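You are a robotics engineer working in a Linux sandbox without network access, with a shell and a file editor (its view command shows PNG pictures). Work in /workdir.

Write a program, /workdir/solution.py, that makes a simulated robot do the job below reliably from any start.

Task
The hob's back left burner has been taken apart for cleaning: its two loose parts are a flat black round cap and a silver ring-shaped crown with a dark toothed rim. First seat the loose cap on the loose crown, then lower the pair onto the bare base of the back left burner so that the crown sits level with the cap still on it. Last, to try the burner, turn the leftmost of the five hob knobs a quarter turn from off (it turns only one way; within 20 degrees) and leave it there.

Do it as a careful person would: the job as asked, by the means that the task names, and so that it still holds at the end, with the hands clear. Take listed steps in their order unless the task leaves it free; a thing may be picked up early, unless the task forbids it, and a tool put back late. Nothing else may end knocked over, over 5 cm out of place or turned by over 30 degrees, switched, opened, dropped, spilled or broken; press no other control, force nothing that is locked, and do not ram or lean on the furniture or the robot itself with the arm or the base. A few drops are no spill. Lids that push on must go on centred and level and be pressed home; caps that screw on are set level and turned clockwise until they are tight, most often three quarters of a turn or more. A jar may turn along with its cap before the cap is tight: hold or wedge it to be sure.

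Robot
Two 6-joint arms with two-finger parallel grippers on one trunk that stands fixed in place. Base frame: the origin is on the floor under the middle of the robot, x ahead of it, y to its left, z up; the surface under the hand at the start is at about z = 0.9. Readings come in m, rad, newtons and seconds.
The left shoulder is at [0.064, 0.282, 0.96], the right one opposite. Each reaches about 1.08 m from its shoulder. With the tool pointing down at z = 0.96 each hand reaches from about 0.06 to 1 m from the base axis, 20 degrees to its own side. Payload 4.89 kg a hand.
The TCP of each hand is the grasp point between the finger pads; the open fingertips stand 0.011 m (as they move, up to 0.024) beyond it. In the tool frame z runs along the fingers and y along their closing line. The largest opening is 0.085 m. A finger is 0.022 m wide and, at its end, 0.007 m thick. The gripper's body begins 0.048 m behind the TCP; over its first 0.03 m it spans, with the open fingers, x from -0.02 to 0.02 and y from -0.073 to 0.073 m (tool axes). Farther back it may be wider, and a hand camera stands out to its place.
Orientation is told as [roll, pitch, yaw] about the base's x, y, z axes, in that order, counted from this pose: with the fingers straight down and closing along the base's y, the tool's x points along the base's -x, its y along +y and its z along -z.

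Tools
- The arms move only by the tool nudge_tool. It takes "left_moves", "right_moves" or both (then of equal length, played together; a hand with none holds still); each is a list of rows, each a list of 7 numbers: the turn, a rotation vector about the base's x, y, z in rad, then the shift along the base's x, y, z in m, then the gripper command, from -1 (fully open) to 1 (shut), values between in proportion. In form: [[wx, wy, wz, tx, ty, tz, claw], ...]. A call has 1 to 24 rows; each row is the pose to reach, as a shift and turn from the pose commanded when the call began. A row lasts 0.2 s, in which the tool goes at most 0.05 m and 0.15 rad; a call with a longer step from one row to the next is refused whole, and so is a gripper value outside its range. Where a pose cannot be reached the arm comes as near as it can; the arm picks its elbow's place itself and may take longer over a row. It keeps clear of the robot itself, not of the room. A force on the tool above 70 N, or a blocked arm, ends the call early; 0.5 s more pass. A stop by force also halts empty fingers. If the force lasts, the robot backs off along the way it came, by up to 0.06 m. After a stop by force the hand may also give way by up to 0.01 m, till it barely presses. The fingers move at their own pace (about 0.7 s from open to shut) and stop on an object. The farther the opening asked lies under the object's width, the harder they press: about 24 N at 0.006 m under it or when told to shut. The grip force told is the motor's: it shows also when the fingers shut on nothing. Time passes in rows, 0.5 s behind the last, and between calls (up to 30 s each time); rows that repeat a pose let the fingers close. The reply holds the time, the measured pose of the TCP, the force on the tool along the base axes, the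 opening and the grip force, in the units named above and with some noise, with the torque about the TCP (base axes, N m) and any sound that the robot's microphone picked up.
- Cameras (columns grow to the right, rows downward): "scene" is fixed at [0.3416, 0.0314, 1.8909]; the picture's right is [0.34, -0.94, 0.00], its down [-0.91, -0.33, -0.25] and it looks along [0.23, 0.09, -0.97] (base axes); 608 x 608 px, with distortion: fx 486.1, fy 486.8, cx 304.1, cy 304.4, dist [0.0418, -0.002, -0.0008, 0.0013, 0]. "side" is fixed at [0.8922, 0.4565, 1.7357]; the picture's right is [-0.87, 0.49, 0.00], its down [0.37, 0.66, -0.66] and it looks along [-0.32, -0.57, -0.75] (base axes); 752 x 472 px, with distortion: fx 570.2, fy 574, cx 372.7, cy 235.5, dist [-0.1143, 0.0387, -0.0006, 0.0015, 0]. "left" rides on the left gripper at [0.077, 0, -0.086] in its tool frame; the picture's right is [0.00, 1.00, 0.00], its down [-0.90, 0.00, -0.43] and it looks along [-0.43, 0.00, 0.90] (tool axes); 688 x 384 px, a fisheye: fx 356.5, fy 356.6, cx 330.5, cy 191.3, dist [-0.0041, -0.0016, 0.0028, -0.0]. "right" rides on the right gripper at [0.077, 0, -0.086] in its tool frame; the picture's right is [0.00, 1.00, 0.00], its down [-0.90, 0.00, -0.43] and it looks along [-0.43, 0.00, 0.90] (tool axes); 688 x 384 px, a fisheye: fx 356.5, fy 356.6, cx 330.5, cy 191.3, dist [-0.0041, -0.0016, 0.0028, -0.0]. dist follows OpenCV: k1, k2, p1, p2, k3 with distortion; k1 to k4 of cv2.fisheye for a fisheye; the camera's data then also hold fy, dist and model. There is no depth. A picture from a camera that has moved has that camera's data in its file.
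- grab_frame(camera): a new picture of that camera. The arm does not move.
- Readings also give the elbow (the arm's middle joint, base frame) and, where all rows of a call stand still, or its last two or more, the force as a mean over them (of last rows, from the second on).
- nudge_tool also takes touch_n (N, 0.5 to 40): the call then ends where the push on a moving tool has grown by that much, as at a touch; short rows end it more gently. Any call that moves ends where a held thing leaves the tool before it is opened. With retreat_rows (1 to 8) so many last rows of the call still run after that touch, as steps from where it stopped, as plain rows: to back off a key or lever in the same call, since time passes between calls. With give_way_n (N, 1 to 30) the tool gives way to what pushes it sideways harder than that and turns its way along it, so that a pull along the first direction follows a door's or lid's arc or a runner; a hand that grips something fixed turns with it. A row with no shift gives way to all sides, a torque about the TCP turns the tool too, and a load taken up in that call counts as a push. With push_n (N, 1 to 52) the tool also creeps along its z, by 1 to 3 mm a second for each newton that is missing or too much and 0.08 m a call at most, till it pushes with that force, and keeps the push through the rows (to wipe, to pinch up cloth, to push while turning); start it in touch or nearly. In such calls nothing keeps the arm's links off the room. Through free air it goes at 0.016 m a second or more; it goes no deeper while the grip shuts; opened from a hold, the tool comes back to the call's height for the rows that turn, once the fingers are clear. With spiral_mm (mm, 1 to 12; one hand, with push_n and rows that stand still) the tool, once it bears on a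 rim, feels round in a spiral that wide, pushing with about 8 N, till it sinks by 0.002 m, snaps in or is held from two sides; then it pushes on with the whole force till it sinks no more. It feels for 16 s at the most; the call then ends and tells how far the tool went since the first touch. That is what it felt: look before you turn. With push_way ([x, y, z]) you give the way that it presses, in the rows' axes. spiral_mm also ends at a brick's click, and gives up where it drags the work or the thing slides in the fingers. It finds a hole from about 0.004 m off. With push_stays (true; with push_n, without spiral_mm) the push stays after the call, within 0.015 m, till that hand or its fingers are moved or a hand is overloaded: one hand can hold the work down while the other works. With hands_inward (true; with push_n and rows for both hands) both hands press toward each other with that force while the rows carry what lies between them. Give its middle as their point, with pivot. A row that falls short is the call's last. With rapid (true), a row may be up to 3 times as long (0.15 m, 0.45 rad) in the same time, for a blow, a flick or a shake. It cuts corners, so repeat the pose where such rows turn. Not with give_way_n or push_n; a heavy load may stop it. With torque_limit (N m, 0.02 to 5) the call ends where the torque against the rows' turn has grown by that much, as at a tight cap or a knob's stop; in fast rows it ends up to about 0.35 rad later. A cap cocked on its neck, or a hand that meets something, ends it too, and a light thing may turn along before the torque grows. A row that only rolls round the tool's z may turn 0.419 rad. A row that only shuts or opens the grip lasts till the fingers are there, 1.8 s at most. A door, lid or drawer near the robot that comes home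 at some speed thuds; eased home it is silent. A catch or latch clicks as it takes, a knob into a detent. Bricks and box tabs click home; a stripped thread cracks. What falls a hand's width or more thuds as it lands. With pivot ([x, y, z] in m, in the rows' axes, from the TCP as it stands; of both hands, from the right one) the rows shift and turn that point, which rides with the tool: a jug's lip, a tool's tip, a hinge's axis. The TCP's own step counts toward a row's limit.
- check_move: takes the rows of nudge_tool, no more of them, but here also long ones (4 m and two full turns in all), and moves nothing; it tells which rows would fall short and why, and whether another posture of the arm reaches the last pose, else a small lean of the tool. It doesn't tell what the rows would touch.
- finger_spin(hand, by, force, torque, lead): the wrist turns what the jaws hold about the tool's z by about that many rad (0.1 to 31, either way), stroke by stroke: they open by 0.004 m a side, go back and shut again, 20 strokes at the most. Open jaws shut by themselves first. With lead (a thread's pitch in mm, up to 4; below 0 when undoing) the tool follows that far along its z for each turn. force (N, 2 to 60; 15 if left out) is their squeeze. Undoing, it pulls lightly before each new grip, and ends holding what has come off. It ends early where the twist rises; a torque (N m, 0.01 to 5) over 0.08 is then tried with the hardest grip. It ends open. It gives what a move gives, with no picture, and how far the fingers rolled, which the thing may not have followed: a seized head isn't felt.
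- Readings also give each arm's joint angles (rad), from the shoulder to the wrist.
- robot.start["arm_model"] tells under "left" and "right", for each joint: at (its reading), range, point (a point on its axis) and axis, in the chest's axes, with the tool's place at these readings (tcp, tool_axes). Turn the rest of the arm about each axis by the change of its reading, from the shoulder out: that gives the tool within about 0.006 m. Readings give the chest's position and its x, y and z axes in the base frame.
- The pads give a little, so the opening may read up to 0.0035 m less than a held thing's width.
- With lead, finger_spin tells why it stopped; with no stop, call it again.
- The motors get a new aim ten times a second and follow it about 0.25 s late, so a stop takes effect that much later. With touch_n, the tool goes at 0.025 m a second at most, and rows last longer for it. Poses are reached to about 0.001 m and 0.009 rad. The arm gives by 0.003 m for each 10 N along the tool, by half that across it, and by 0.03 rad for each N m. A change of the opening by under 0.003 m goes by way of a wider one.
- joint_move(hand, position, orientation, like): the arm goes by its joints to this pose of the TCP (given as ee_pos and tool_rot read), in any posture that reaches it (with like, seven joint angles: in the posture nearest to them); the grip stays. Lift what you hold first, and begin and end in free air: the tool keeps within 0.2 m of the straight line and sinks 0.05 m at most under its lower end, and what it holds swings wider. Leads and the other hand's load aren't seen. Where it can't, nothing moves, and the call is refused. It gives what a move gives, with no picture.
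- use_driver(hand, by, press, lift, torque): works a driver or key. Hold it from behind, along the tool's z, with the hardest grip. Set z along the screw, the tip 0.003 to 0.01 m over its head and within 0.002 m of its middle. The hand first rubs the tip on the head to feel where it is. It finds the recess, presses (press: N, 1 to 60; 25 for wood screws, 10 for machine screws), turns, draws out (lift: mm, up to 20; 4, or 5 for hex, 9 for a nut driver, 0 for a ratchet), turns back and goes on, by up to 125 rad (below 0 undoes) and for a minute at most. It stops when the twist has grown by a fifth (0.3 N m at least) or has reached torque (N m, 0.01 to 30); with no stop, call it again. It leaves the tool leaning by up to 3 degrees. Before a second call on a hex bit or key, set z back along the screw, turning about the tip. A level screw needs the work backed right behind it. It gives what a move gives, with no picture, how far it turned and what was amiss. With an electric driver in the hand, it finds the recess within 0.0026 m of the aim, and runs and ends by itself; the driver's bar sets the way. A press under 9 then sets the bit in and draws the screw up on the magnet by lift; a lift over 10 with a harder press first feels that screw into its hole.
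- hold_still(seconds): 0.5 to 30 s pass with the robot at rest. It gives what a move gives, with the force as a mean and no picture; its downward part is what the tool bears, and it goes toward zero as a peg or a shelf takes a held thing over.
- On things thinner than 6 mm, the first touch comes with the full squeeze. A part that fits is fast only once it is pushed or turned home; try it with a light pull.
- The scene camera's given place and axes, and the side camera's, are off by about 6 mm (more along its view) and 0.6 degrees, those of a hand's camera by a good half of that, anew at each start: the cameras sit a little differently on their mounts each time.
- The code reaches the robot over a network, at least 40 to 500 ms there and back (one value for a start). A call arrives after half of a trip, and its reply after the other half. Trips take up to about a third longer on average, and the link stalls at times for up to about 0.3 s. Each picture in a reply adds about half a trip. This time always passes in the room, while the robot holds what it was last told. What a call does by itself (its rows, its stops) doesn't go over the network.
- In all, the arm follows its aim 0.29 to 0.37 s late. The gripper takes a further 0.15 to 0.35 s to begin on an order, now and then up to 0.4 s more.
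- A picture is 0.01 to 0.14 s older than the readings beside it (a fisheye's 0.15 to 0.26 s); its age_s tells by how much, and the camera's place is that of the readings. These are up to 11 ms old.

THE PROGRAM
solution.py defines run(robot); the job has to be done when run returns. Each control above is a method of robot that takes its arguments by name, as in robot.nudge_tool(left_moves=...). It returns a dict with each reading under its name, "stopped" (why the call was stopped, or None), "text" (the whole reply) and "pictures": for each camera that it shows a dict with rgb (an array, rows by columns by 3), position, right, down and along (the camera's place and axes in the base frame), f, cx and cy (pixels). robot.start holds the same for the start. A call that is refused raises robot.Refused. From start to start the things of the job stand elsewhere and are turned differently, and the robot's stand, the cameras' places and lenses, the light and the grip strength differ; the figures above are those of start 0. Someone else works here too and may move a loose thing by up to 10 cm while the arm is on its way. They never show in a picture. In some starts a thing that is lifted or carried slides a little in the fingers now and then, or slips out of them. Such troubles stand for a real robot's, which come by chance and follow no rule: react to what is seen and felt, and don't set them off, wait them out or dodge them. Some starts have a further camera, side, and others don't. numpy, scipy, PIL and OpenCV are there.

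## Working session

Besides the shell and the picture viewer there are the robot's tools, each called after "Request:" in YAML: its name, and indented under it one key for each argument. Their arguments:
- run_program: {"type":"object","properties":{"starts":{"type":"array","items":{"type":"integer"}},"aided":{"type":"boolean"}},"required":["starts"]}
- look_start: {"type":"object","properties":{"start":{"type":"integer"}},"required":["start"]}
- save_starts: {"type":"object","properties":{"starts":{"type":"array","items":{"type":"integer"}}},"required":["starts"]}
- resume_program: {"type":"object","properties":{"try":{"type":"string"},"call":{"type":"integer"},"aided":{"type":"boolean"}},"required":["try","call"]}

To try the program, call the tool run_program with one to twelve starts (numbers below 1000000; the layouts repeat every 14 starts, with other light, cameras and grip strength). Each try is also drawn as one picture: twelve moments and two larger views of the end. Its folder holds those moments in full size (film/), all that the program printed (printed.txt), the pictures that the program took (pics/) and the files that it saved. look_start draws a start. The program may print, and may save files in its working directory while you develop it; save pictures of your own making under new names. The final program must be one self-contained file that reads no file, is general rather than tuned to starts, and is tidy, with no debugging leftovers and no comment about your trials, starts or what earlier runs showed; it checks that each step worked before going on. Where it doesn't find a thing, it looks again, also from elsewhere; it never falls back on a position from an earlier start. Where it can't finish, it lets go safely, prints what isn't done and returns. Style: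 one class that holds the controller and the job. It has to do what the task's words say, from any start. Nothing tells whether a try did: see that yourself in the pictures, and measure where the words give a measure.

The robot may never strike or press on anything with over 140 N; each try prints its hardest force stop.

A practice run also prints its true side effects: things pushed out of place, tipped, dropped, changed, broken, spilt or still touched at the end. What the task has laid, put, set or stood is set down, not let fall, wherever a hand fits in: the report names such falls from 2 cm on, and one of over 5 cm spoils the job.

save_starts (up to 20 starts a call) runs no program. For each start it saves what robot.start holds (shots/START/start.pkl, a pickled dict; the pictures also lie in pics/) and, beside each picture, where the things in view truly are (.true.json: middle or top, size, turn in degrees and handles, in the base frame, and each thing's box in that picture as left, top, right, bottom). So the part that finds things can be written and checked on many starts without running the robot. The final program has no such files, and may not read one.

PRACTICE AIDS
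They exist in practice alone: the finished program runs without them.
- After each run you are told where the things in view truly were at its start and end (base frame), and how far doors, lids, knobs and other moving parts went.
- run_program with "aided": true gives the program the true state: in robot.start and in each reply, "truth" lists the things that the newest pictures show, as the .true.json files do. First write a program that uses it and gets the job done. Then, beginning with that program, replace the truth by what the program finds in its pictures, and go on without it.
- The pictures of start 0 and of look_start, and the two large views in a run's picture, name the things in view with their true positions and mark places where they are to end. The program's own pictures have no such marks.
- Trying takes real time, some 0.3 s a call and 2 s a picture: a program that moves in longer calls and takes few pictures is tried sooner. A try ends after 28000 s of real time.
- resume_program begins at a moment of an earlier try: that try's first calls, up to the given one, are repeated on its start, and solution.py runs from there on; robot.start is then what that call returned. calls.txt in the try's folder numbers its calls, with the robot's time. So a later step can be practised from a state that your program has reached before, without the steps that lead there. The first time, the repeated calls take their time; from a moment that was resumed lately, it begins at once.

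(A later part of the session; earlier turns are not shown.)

View /workdir/my/scene0.png

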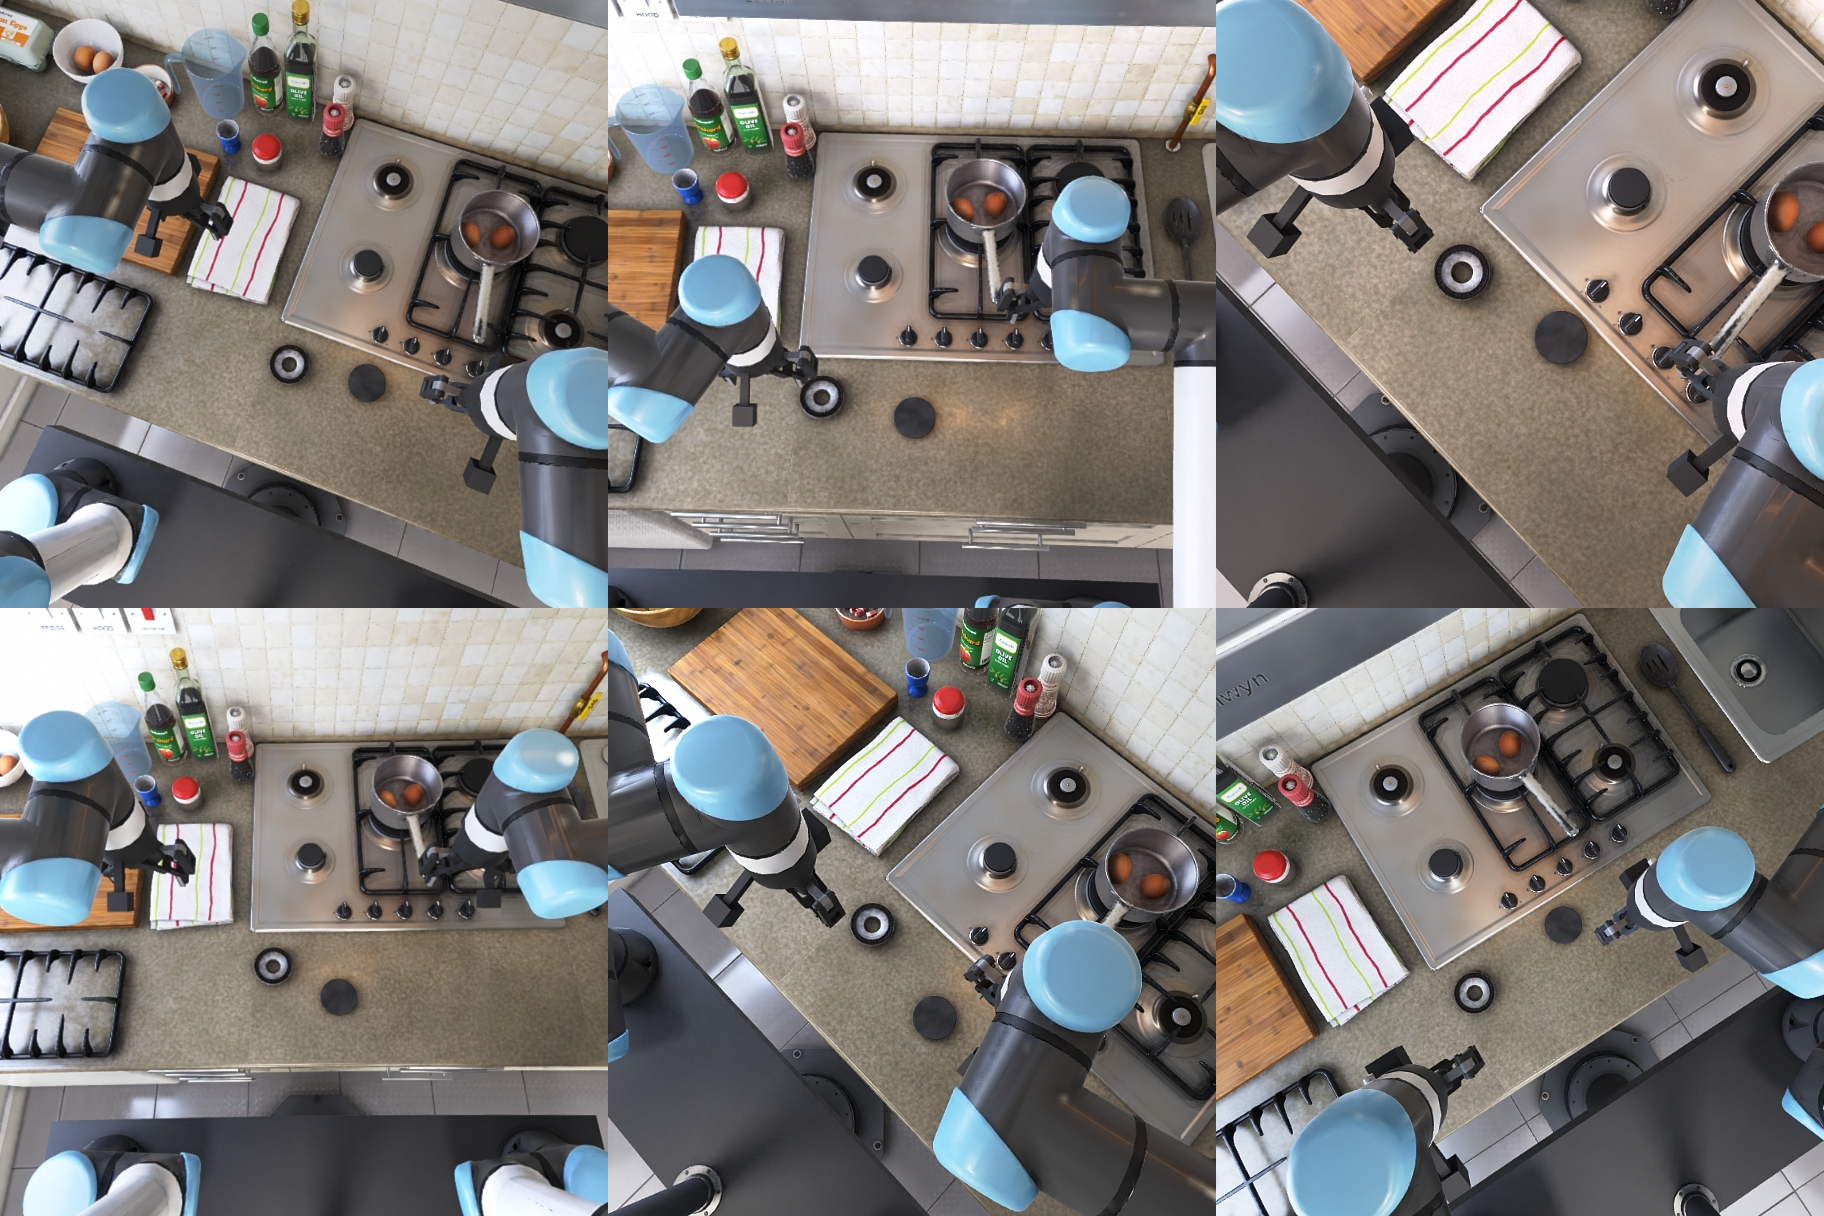

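View /workdir/my/scene1.png

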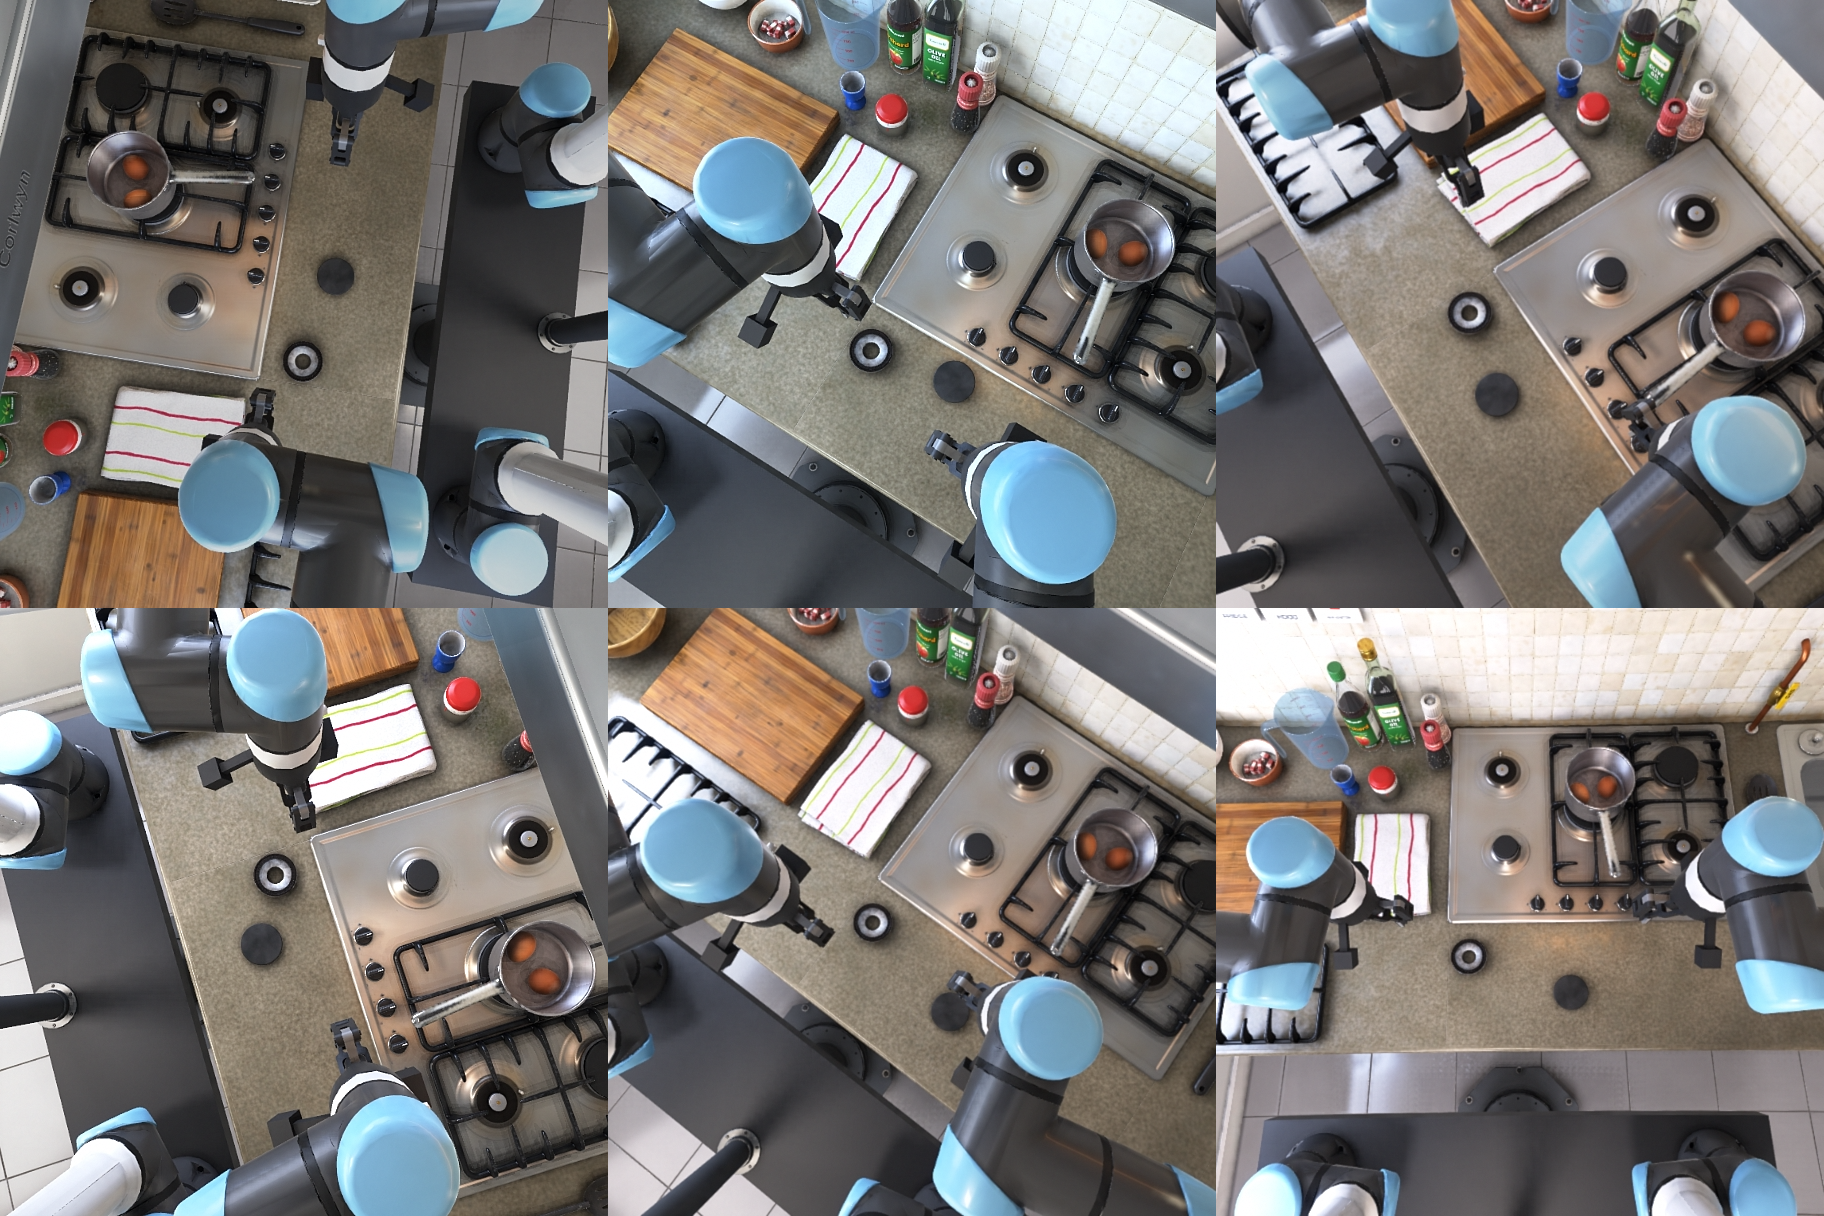

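```bash
cd /workdir; cat > lib_head.py <<'E'
import numpy as np, pickle, cv2
from scipy.spatial.transform import Rotation as Rot
class R:
    def __init__(s, robot):
        s.r=robot; s.last=robot.start; s.n=0
        s.p={h:np.array(robot.start[h+'_ee_pos'],float) for h in('left','right')}
        s.q={h:Rot.from_euler('xyz',robot.start[h+'_tool_rot']) for h in('left','right')}
        s.g={'left':-1.,'right':-1.}
    def show(s,h,tag=''):
        L=s.last
        print(tag,'t',L['time'],L[h+'_ee_pos'],L[h+'_tool_rot'],'F',L[h+'_wrist_force'],'T',L[h+'_wrist_torque'],'op',L[h+'_opening'],L[h+'_gripper_force'],'stop',L['stopped'])
    def go(s,h,p=None,rpy=None,g=None,step=0.04,hold=0,tag='',astep=0.14,**kw):
        p=s.p[h] if p is None else np.array(p,float)
        q=s.q[h] if rpy is None else Rot.from_euler('xyz',rpy)
        if g is not None: s.g[h]=g
        d=p-s.p[h]; w=(q*s.q[h].inv()).as_rotvec()
        n=max(1,int(np.ceil(max(np.linalg.norm(d)/step,np.linalg.norm(w)/astep))))
        fr=[(i+1)/n for i in range(n)]+[1]*hold
        done=0
        while fr:
            c,fr=fr[:24],fr[24:]
            rows=[list(w*(f-done))+list(d*(f-done))+[s.g[h]] for f in c]
            s.last=s.r.nudge_tool(**{h+'_moves':[[float(x) for x in r] for r in rows]},**kw)
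            done=c[-1]
            if s.last['stopped']: break
        if s.last['stopped']:
            s.p[h]=np.array(s.last[h+'_ee_pos']); s.q[h]=Rot.from_euler('xyz',s.last[h+'_tool_rot'])
        else: s.p[h]=p; s.q[h]=q
        s.show(h,tag)
        return s.last
    def pic(s,cam,name):
        o=s.r.grab_frame(camera=cam)
        p=o['pictures'][cam]
        pickle.dump({'pic':p,'truth':o.get('truth'),'read':{k:v for k,v in s.last.items() if k not in('pictures','truth')}},open(f'{name}.pkl','wb'))
        cv2.imwrite(f'{name}.png',p['rgb'][:,:,::-1])
        return p
def truth(robot):
    t=robot.start['truth']
    return t
E
cat lib_head.py > solution.py; cat >> solution.py <<'E'
def run(robot):
    print(type(robot.start['truth']), str(robot.start['truth'])[:600])
    r=R(robot)
    h='left'
    o=r.go(h,[0.50,0.10,1.05],hold=1); print(o['text']); print(o.keys(), o['pictures'].keys())
    r.pic(h,'crown_a')
    r.go(h,[0.47,0.10,0.96],hold=1); r.pic(h,'crown_b')
    r.go(h,[0.45,0.10,0.96],[0,0,1.0],hold=1); r.pic(h,'crown_c')
    r.go(h,[0.45,0.10,0.96],[0,0,-1.5],hold=1); r.pic(h,'crown_d')
    r.go(h,[0.40,0.10,0.96],[0,-0.6,0],hold=1); r.pic(h,'crown_e')
    r.go(h,[0.6,0.05,1.08],[0,0,0],hold=1); r.pic(h,'hob_a')
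    r.go(h,[0.88,0.026,1.08],[0,0,0],hold=1); r.pic(h,'base_a'); r.pic('scene','scene_a'); r.pic('side','side_a')
    r.go(h,[0.904,0.026,0.98],[0,0,0],hold=1); r.pic(h,'base_b')
    r.go(h,[0.85,0.026,0.98],[0,-0.5,0],hold=1); r.pic(h,'base_c')
    r.go(h,[0.85,0.026,1.08],[0,0,0],hold=1)
    r.go(h,[0.55,0.2,1.1],[0,0,0],hold=1)
    h='right'
    r.go(h,[0.469,-0.058,0.96],hold=1); r.pic(h,'cap_a')
    r.go(h,[0.42,-0.058,0.96],[0,-0.6,0],hold=1); r.pic(h,'cap_b')
    r.go(h,[0.569,-0.053,0.98],[0,0,0],hold=1); r.pic(h,'knob_a')
    r.go(h,[0.52,-0.053,0.97],[0,-0.6,0],hold=1); r.pic(h,'knob_b')
    r.go(h,[0.45,-0.1,1.1],[0,0,0],hold=1)
E
```

```text
(no output)
```

Request:
run_program:
  starts: [0]
  aided: true

```text
start 0: the program ran to its end; ended at 38 s after 31 calls; force stops 0; side effects: none; picture: runs/002_start0/film.png
truly, at the start (base frame, m): medium burner cap middle [0.469, -0.058, 0.904], turned 27.0 degrees; back left burner crown top [0.45, 0.1, 0.916], turned -90.0 degrees; medium burner crown middle [0.45, 0.1, 0.908], turned -90.0 degrees; back left burner knob middle [0.569, -0.053, 0.916], turned to 0.0 degrees (shut 0.0, open 150.0); striped tea towel middle [0.666, 0.28, 0.911]; middle burner knob middle [0.569, -0.185, 0.916], turned to 0.0 degrees (shut 0.0, open 150.0); front left burner knob middle [0.569, -0.119, 0.916], turned to 0.0 degrees (shut 0.0, open 150.0); front right burner knob middle [0.569, -0.251, 0.916], turned to 0.0 degrees (shut 0.0, open 150.0); back right burner knob middle [0.569, -0.317, 0.916], turned to 0.0 degrees (shut 0.0, open 150.0); kitchen timer dial middle [0.865, 0.305, 0.948], turned to 0.0 degrees (shut 0.0, open 355.0); kitchen timer middle [0.865, 0.305, 0.917],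 turned -75.0 degrees; small burner cap middle [0.698, 0.018, 0.935], turned -90.0 degrees; bamboo chopping board middle [0.675, 0.585, 0.916], turned -88.0 degrees; small burner crown middle [0.698, 0.019, 0.926], turned -90.0 degrees; egg cup middle [0.87, 0.395, 0.931], turned -90.0 degrees; pepper grinder head middle [0.944, 0.183, 1.014], turned to 0.0 degrees (shut 0.0, open 360.0)
truly, at the end (base frame, m): medium burner cap middle [0.469, -0.058, 0.904], turned 27.0 degrees; back left burner crown top [0.45, 0.1, 0.916], turned -90.0 degrees; medium burner crown middle [0.45, 0.1, 0.908], turned -90.0 degrees; back left burner knob middle [0.569, -0.053, 0.916], turned to 0.0 degrees (shut 0.0, open 150.0); front left burner knob middle [0.569, -0.119, 0.916], turned to 0.0 degrees (shut 0.0, open 150.0); middle burner knob middle [0.569, -0.185, 0.916], turned to 0.0 degrees (shut 0.0, open 150.0); front right burner knob middle [0.569, -0.251, 0.916], turned to 0.0 degrees (shut 0.0, open 150.0); striped tea towel middle [0.666, 0.28, 0.911]; back right burner knob middle [0.569, -0.317, 0.916], turned to 0.0 degrees (shut 0.0, open 150.0); small burner cap middle [0.698, 0.018, 0.935], turned -90.0 degrees; small burner crown middle [0.698, 0.019, 0.926], turned -90.0 degrees; small saucepan middle [0.739, -0.194, 0.996], turned -175.0 degrees; egg middle [0.805, -0.148, 0.975], turned 42.0 degrees; wok burner cap middle [0.804, -0.186, 0.932], turned -90.0 degrees; wok burner crown middle [0.804, -0.185, 0.924], turned -90.0 degrees; centre pan support middle [0.807, -0.185, 0.927], turned -90.0 degrees
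truly, parts that move: back left burner knob turns from 0 (shut) to 150 (open) degrees: 0 at the start, 0 to 0 on the way, 0 at the end; middle burner knob turns from 0 (shut) to 150 (open) degrees: 0 at the start, 0 to 0 on the way, 0 at the end; front left burner knob turns from 0 (shut) to 150 (open) degrees: 0 at the start, 0 to 0 on the way, 0 at the end; front right burner knob turns from 0 (shut) to 150 (open) degrees: 0 at the start, 0 to 0 on the way, 0 at the end; back right burner knob turns from 0 (shut) to 150 (open) degrees: 0 at the start, 0 to 0 on the way, 0 at the end; kitchen timer dial turns from 0 (shut) to 355 (open) degrees: 0 at the start, 0 to 0 on the way, 0 at the end; pepper grinder head turns from 0 (shut) to 360 (open) degrees: 0 at the start, 0 to 0 on the way, 0 at the end; salt grinder head turns from 0 (shut) to 360 (open) degrees: -0 at the start, -0 to -0 on the way, -0 at the end
ht_joint angles: [0.288, -0.103, 0.0, 1.475, 1.372, 1.571, 0.288]
right_elbow: [0.0152, -0.4254, 1.3821]
left joints allow a turn about the tool's z of: [3.316, -2.618]
chest position: [0.0, 0.0002, 0.96]
chest axes: [[1.0, 0.0, 0.0], [0.0, 1.0, -0.0001], [0.0, 0.0001, 1.0]]
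dict_keys(['stopped', 'text', 'time', 'left_ee_pos', 'left_tool_rot', 'left_wrist_force', 'left_wrist_torque', 'left_opening', 'left_gripper_force', 'left_joint angles', 'left_elbow', 'right_ee_pos', 'right_tool_rot', 'right_wrist_force', 'right_wrist_torque', 'right_opening', 'right_gripper_force', 'right_joint angles', 'right_elbow', "left joints allow a turn about the tool's z of", 'chest position', 'chest axes', 'truth', 'pictures']) dict_keys([])
 t 4.0 [0.4698, 0.1015, 0.9623] [0.0, 0.0, 0.0] F [-0.4, -0.4, -0.5] T [0.0, 0.01, 0.0] op 0.0852 0.2 stop None
 t 6.7 [0.45, 0.1002, 0.9602] [0.0, -0.002, 1.002] F [1.4, -0.4, 0.0] T [-0.01, -0.01, 0.02] op 0.0852 0.1 stop None
 t 11.3 [0.45, 0.1, 0.9599] [-0.003, -0.004, -1.503] F [0.9, -0.6, -0.2] T [0.01, 0.0, -0.03] op 0.0852 0.0 stop None
 t 14.7 [0.4003, 0.0998, 0.9606] [-0.002, -0.6, 0.004] F [-0.4, 0.7, -0.4] T [-0.02, 0.03, 0.0] op 0.0852 0.1 stop None
 t 16.9 [0.5995, 0.0497, 1.0818] [-0.002, -0.003, 0.002] F [-0.3, -0.2, 0.4] T [0.0, 0.04, 0.0] op 0.0852 0.0 stop None
 t 19.3 [0.811, 0.032, 1.0776] [-0.002, -0.003, 0.002] F [0.0, -0.1, -0.8] T [0.0, -0.02, 0.0] op 0.0852 0.0 stop None
 t 21.2 [0.836, 0.0326, 0.979] [0.0, -0.002, 0.002] F [-0.8, 0.9, -0.5] T [-0.02, 0.0, -0.01] op 0.0852 0.0 stop None
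 t 23.0 [0.7831, 0.0315, 0.9788] [-0.004, -0.506, 0.0] F [0.1, -0.8, 0.0] T [0.02, 0.0, 0.0] op 0.0852 0.1 stop None
 t 24.8 [0.7817, 0.0307, 1.0783] [-0.002, -0.003, 0.0] F [0.3, 0.0, 0.6] T [-0.02, 0.01, -0.03] op 0.0852 0.1 stop None
 t 27.5 [0.4824, 0.2064, 1.0995] [-0.002, -0.005, 0.0] F [-0.2, 0.6, 0.5] T [0.03, 0.02, 0.0] op 0.0852 0.0 stop None
 t 30.0 [0.4691, -0.0593, 0.9591] [0.0, -0.002, 0.0] F [-0.4, 0.2, 0.1] T [-0.01, 0.01, 0.0] op 0.0851 0.1 stop None
 t 32.0 [0.4204, -0.0577, 0.9598] [0.004, -0.599, 0.0] F [-0.7, 0.0, 0.7] T [0.0, 0.01, -0.01] op 0.0851 0.1 stop None
 t 34.0 [0.568, -0.0535, 0.9787] [0.004, 0.002, 0.0] F [-0.4, 0.2, -0.5] T [-0.03, -0.02, 0.0] op 0.0851 0.0 stop None
 t 36.1 [0.52, -0.0521, 0.9705] [0.004, -0.599, 0.0] F [0.2, 0.7, 0.8] T [0.0, 0.0, -0.01] op 0.0851 0.2 stop None
 t 38.1 [0.4491, -0.0997, 1.1003] [0.002, -0.001, 0.0] F [0.2, 0.9, 0.8] T [0.0, -0.02, -0.03] op 0.0851 0.1 stop None
```

```bash
cd /workdir/runs/002_start0; ls . pics film; cat calls.txt | cut -c1-250; head -c 3000 printed.txt
```

```text
.:
base_a.pkl
base_a.png
base_b.pkl
base_b.png
base_c.pkl
base_c.png
calls.txt
cap_a.pkl
cap_a.png
cap_b.pkl
cap_b.png
crown_a.pkl
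crown_a.png
crown_b.pkl
crown_b.png
crown_c.pkl
crown_c.png
crown_d.pkl
crown_d.png
crown_e.pkl
crown_e.png
film
film.png
hob_a.pkl
hob_a.png
knob_a.pkl
knob_a.png
knob_b.pkl
knob_b.png
pics
printed.txt
scene_a.pkl
scene_a.png
side_a.pkl
side_a.png
solution.py

film:
00_0s.png
01_7s.png
02_7s.png
03_15s.png
04_19s.png
05_19s.png
06_25s.png
07_25s.png
08_30s.png
09_36s.png
10_36s.png
11_38s.png

pics:
000_left.json
000_left.png
000_right.json
000_right.png
000_scene.json
000_scene.png
000_side.json
000_side.png
002_left.json
002_left.png
004_left.json
004_left.png
007_left.json
007_left.png
009_left.json
009_left.png
012_left.json
012_left.png
014_left.json
014_left.png
016_left.json
016_left.png
017_scene.json
017_scene.png
018_side.json
018_side.png
020_left.json
020_left.png
022_left.json
022_left.png
028_right.json
028_right.png
030_right.json
030_right.png
032_right.json
032_right.png
035_right.json
035_right.png
1 2.4 s nudge_tool
2 2.5 s grab_frame
3 4.0 s nudge_tool
4 4.1 s grab_frame
5 6.7 s nudge_tool
6 6.7 s grab_frame
7 11.3 s nudge_tool
8 11.3 s grab_frame
9 14.7 s nudge_tool
10 14.8 s grab_frame
11 16.9 s nudge_tool
12 17.0 s grab_frame
13 19.3 s nudge_tool
14 19.3 s grab_frame
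15 19.5 s grab_frame
16 19.6 s grab_frame
17 21.2 s nudge_tool
18 21.2 s grab_frame
19 23.0 s nudge_tool
20 23.1 s grab_frame
21 24.8 s nudge_tool
22 27.5 s nudge_tool
23 30.0 s nudge_tool
24 30.1 s grab_frame
25 32.0 s nudge_tool
26 32.1 s grab_frame
27 34.0 s nudge_tool
28 34.1 s grab_frame
29 36.1 s nudge_tool
30 36.1 s grab_frame
31 38.1 s nudge_tool
<class 'list'> [{'name': 'medium burner cap', 'centre': [0.469, -0.058, 0.904], 'size': [0.076, 0.076, 0.008], 'yaw': 27.0, 'tilt': 0, 'foot_top_z': [0.9, 0.908]}, {'name': 'back left burner crown', 'top': [0.45, 0.1, 0.916], 'size': [0.076, 0.076], 'yaw': -90.0}, {'name': 'medium burner crown', 'centre': [0.45, 0.1, 0.908], 'size': [0.079, 0.075, 0.016], 'yaw': -90.0, 'tilt': 0, 'foot_top_z': [0.9, 0.916]}, {'name': 'back left burner knob', 'centre': [0.569, -0.053, 0.916], 'handles': [[0.569, -0.053, 0.926]], 'moves': 'turns', 'axis': [0.0, 0.0, 1.0], 'pivot': [0.569, -0.053, 0.905], 'now': 0.0, 'shut_open
 t 2.4 [0.4993, 0.1006, 1.0507] [0.0, 0.0, 0.0] F [0.3, 0.2, -0.5] T [-0.03, 0.02, 0.02] op 0.0852 0.1 stop None
time: 2.4
left_ee_pos: [0.4993, 0.1006, 1.0507]
left_tool_rot: [0.0, 0.0, 0.0]
left_wrist_force: [0.3, 0.2, -0.5]
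left_wrist_torque: [-0.03, 0.02, 0.02]
left_opening: 0.0852
left_gripper_force: 0.1
left_joint angles: [0.38, 0.106, 0.0, 1.696, 1.803, 1.571, 0.38]
left_elbow: [0.0971, 0.3972, 1.3848]
right_ee_pos: [0.4444, -0.1665, 1.2189]
right_tool_rot: [0.0, -0.002, 0.0]
right_wrist_force: [1.0, -0.2, 0.0]
right_wrist_torque: [-0.03, 0.0, 0.0]
right_opening: 0.0851
right_gripper_force: 0.0
right_joint angles: [0.288, -0.103, 0.0, 1.475, 1.372, 1.571, 0.288]
right_elbow: [0.0152, -0.4254, 1.3821]
left joints allow a turn about the tool's z of: [3.316, -2.618]
chest position: [0.0, 0.0002, 0.96]
chest axes: [[1.0, 0.0, 0.0], [0.0, 1.0, -0.0001], [0.0, 0.0001, 1.0]]
dict_keys(['stopped', 'text', 'time', 'left_ee_pos', 'left_tool_rot', 'left_wrist_force', 'left_wrist_torque', 'left_opening', 'left_gripper_force', 'left_joint angles', 'left_elbow', 'right_ee_pos', 'right_tool_rot', 'right_wrist_force', 'right_wrist_torque', 'right_opening', 'right_gripper_force', 'right_joint angles', 'right_elbow', "left joints allow a turn about the tool's z of", 'chest position', 'chest axes', 'truth', 'pictures']) dict_keys([])
 t 4.0 [0.4698, 0.1015, 0.9623] [0.0, 0.0, 0.0] F [-0.4, -0.4, -0.5] T [0.0, 0.01, 0.0] op 0.0852 0.2 stop None
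 t 6.7 [0.45, 0.1002, 0.9602] [0.0, -0.002, 1.002] F [1.4, -0.4, 0.0] T [-0.01, -0.01, 0.02] op 0.0852 0.1 stop None
 t 11.3 [0.45, 0.1, 0.9599] [-0.003, -0.004, -1.503] F [0.9, -0.6, -0.2] T [0.01, 0.0, -0.03] op 0.0852 0.0 stop None
 t 14.7 [0.4003, 0.0998, 0.9606] [-0.002, -0.6, 0.004] F [-0.4, 0.7, -0.4] T [-0.02, 0.03, 0.0] op 0.0852 0.1 stop None
 t 16.9 [0.5995, 0.0497, 1.0818] [-0.002, -0.003, 0.002] F [-0.3, -0.2, 0.4] T [0.0, 0.04, 0.0] op 0.0852 0.0 stop None
 t 19.3 [0.811, 0.032, 1.0776] [-0.002, -0.003, 0.002] F [0.0, -0.1, -0.8] T [0.0, -0.02, 0.0] op 0.0852 0.0 stop None
 t 21.2 [0.836, 0.0326, 0.979] [0.0, -0.002, 0.002] F [-0.8, 0.9, -0.5] T [-0.02, 0.0, -0.01] op 0.0852 0.0 stop None
 t 23.0 [0.7831, 0.0315, 0.9788] [-0.004, -0.506, 0.0] F [0.1, -0.8, 0.0] T [0.02, 0.0, 0.0] op 0.0852 0.1 stop None
 t 24.8 [0.7817, 0.0307, 1.0783] [-0.002, -0.003, 0.0] F [0.3, 0.0, 0.6] T [-0.02, 0.01, -0.03] op 
```

View /workdir/runs/002_start0/film.png

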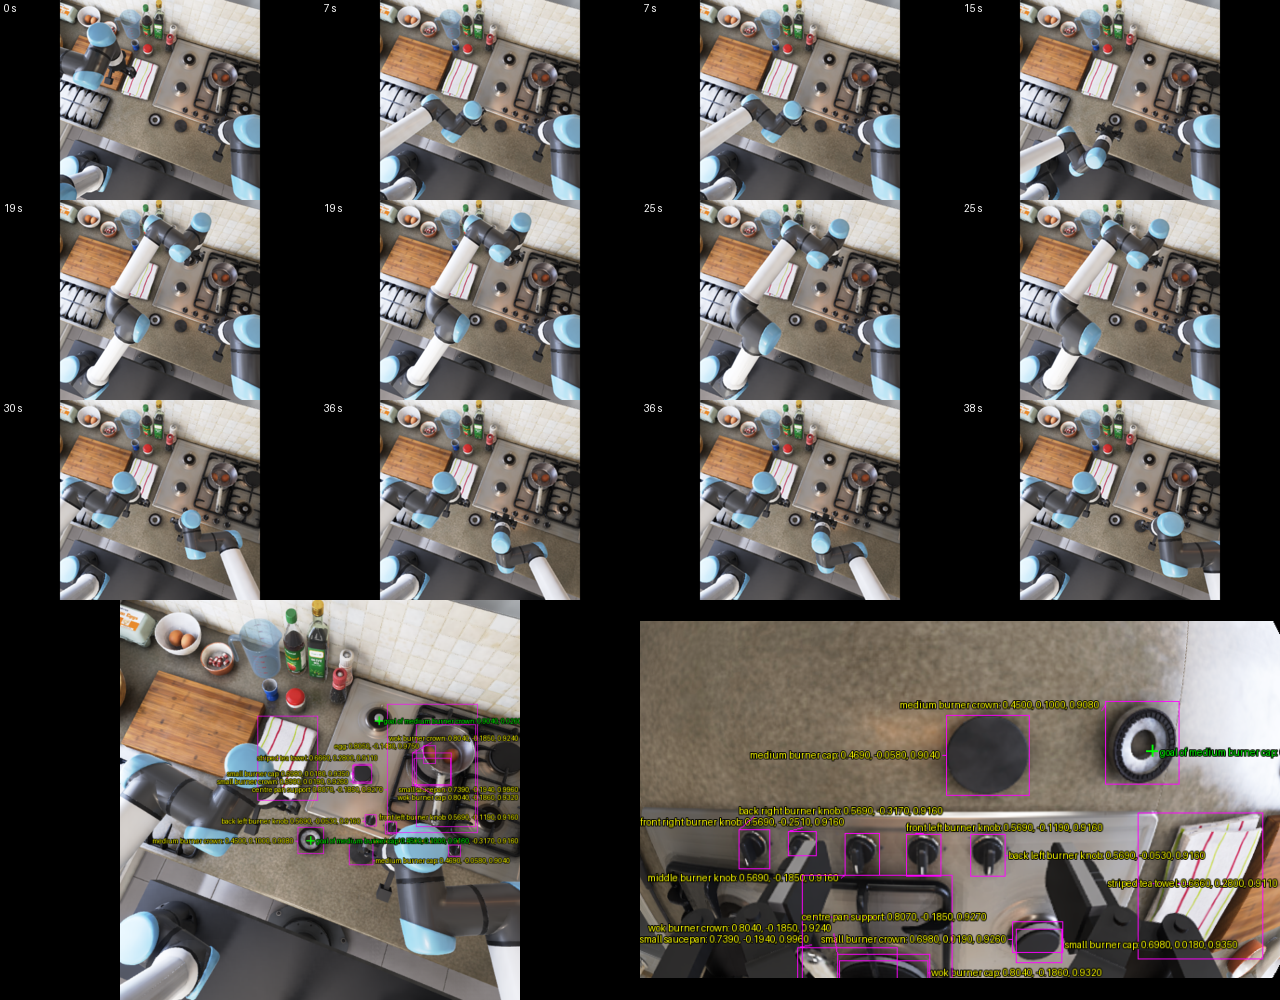

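```bash
cd /workdir; cat > sheet.py <<'E'
import sys
from PIL import Image
out,cols,scale=sys.argv[1],int(sys.argv[2]),float(sys.argv[3])
ims=[Image.open(f).convert('RGB') for f in sys.argv[4:]]
ims=[i.resize((int(i.width*scale),int(i.height*scale)),Image.LANCZOS) for i in ims]
w=max(i.width for i in ims);h=max(i.height for i in ims)
W=Image.new('RGB',(w*cols,h*((len(ims)+cols-1)//cols)))
for k,i in enumerate(ims): W.paste(i,((k%cols)*w,(k//cols)*h))
W.save(out)
E
cd runs/002_start0; python3 ../../sheet.py ../../my/a.png 2 1.3 crown_b.png crown_c.png crown_d.png crown_e.png; python3 ../../sheet.py ../../my/b.png 2 1.3 base_b.png base_c.png cap_a.png cap_b.png knob_a.png knob_b.png
```

```text
(no output)
```

View /workdir/my/a.png

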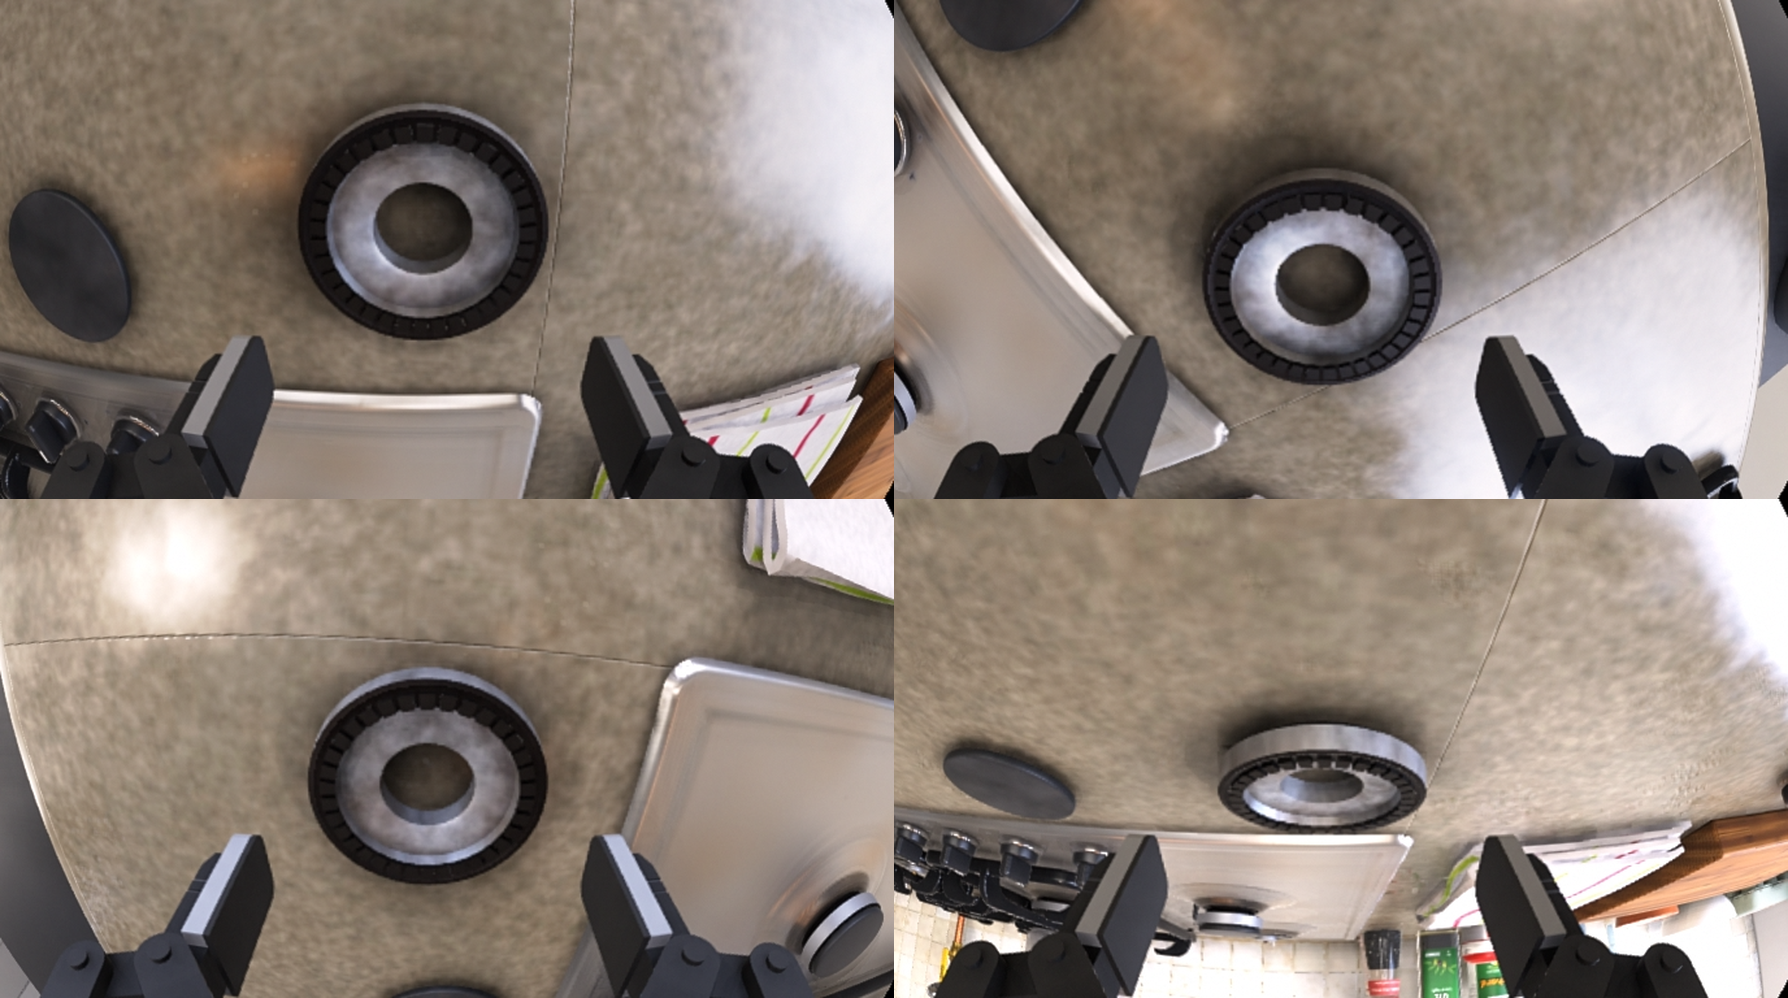

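View /workdir/my/b.png

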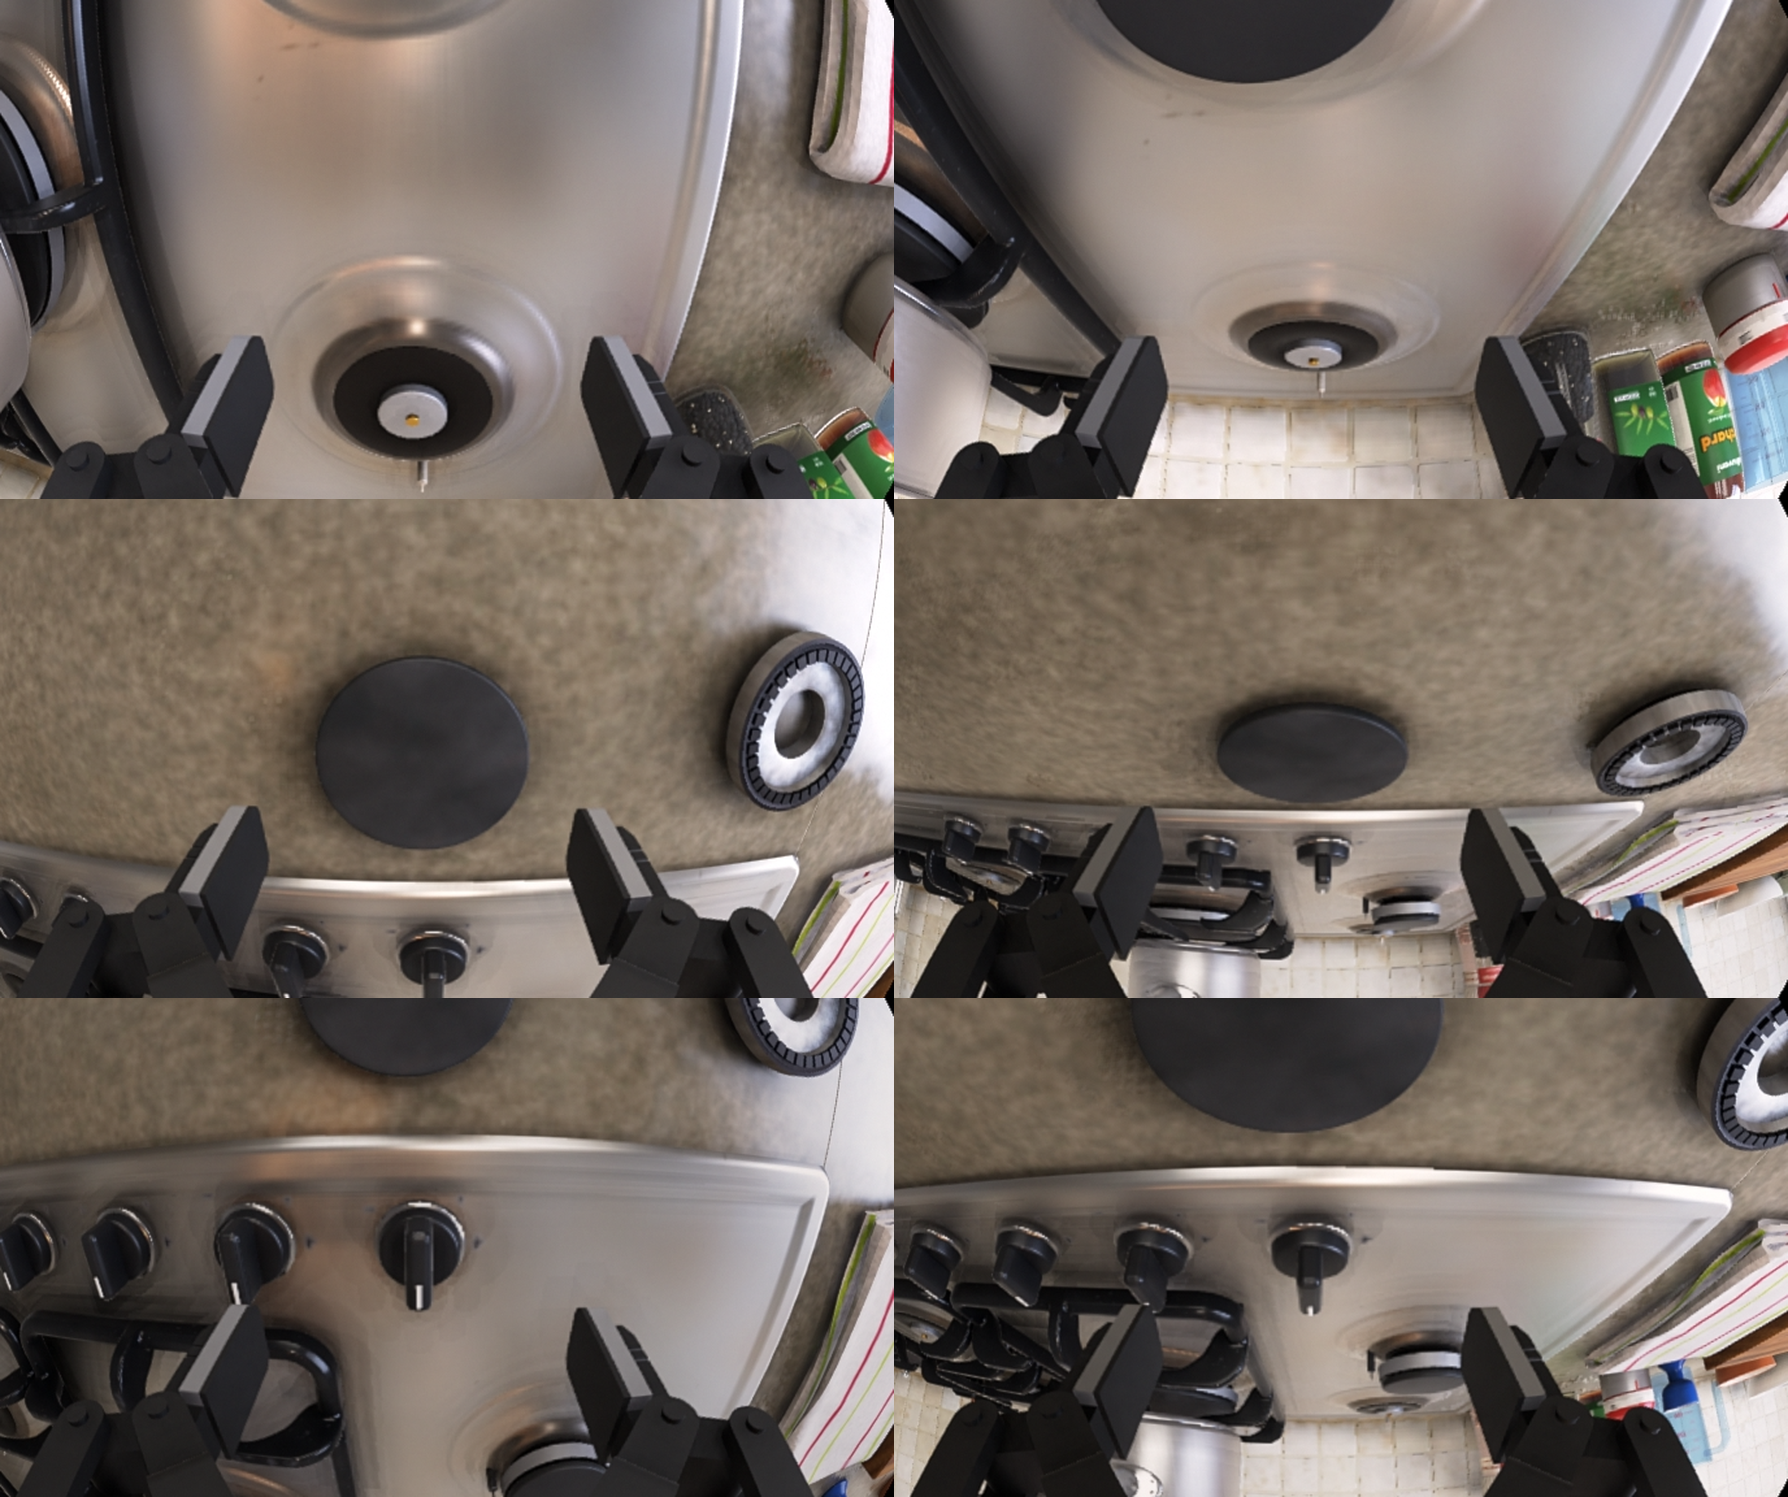

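```bash
cd /workdir; cat lib_head.py > solution.py; cat >> solution.py <<'E'
def run(robot):
    r=R(robot)
    h='left'
    r.go(h,[0.47,0.10,1.05],hold=1)
    r.go(h,[0.47,0.06,0.935],[0,0,0],hold=2); r.pic(h,'crown_a')
    r.go(h,[0.45,0.06,0.94],[0,-0.6,0],hold=2); r.pic(h,'crown_b')
    r.go(h,[0.45,0.10,0.96],[0,0,1.57],hold=2); r.pic(h,'crown_c')
    r.go(h,[0.45,0.09,0.945],[0,-0.6,1.57],hold=2); r.pic(h,'crown_d')
    r.go(h,[0.5,0.1,1.05],[0,0,0],hold=1)
    r.go(h,[0.72,0.0,0.98],[0,-0.3,0],hold=2); r.pic(h,'small_a')
    r.go(h,[0.72,0.02,1.03],[0,-0.5,0],hold=1)
    rows=[[0,0,0,0.2,0,-0.06,-1],[0,0,0,0.25,0,-0.1,-1]]
    o=robot.check_move(left_moves=rows); print(o['text']); print({k:v for k,v in o.items() if k!='text'})
    r.go(h,[0.9,0.026,1.0],[0,-0.5,0],hold=2); r.pic(h,'base_a')
    r.go(h,[0.93,0.026,0.97],[0,-0.5,0],hold=2); r.pic(h,'base_b'); r.pic('side','side_a')
    r.go(h,[0.92,0.026,0.96],[0,-0.8,0],hold=2); r.pic(h,'base_c')
    r.go(h,[0.85,0.026,1.05],[0,-0.5,0],hold=1)
    r.go(h,[0.55,0.2,1.1],[0,0,0],hold=1)
E
```

```text
(no output)
```

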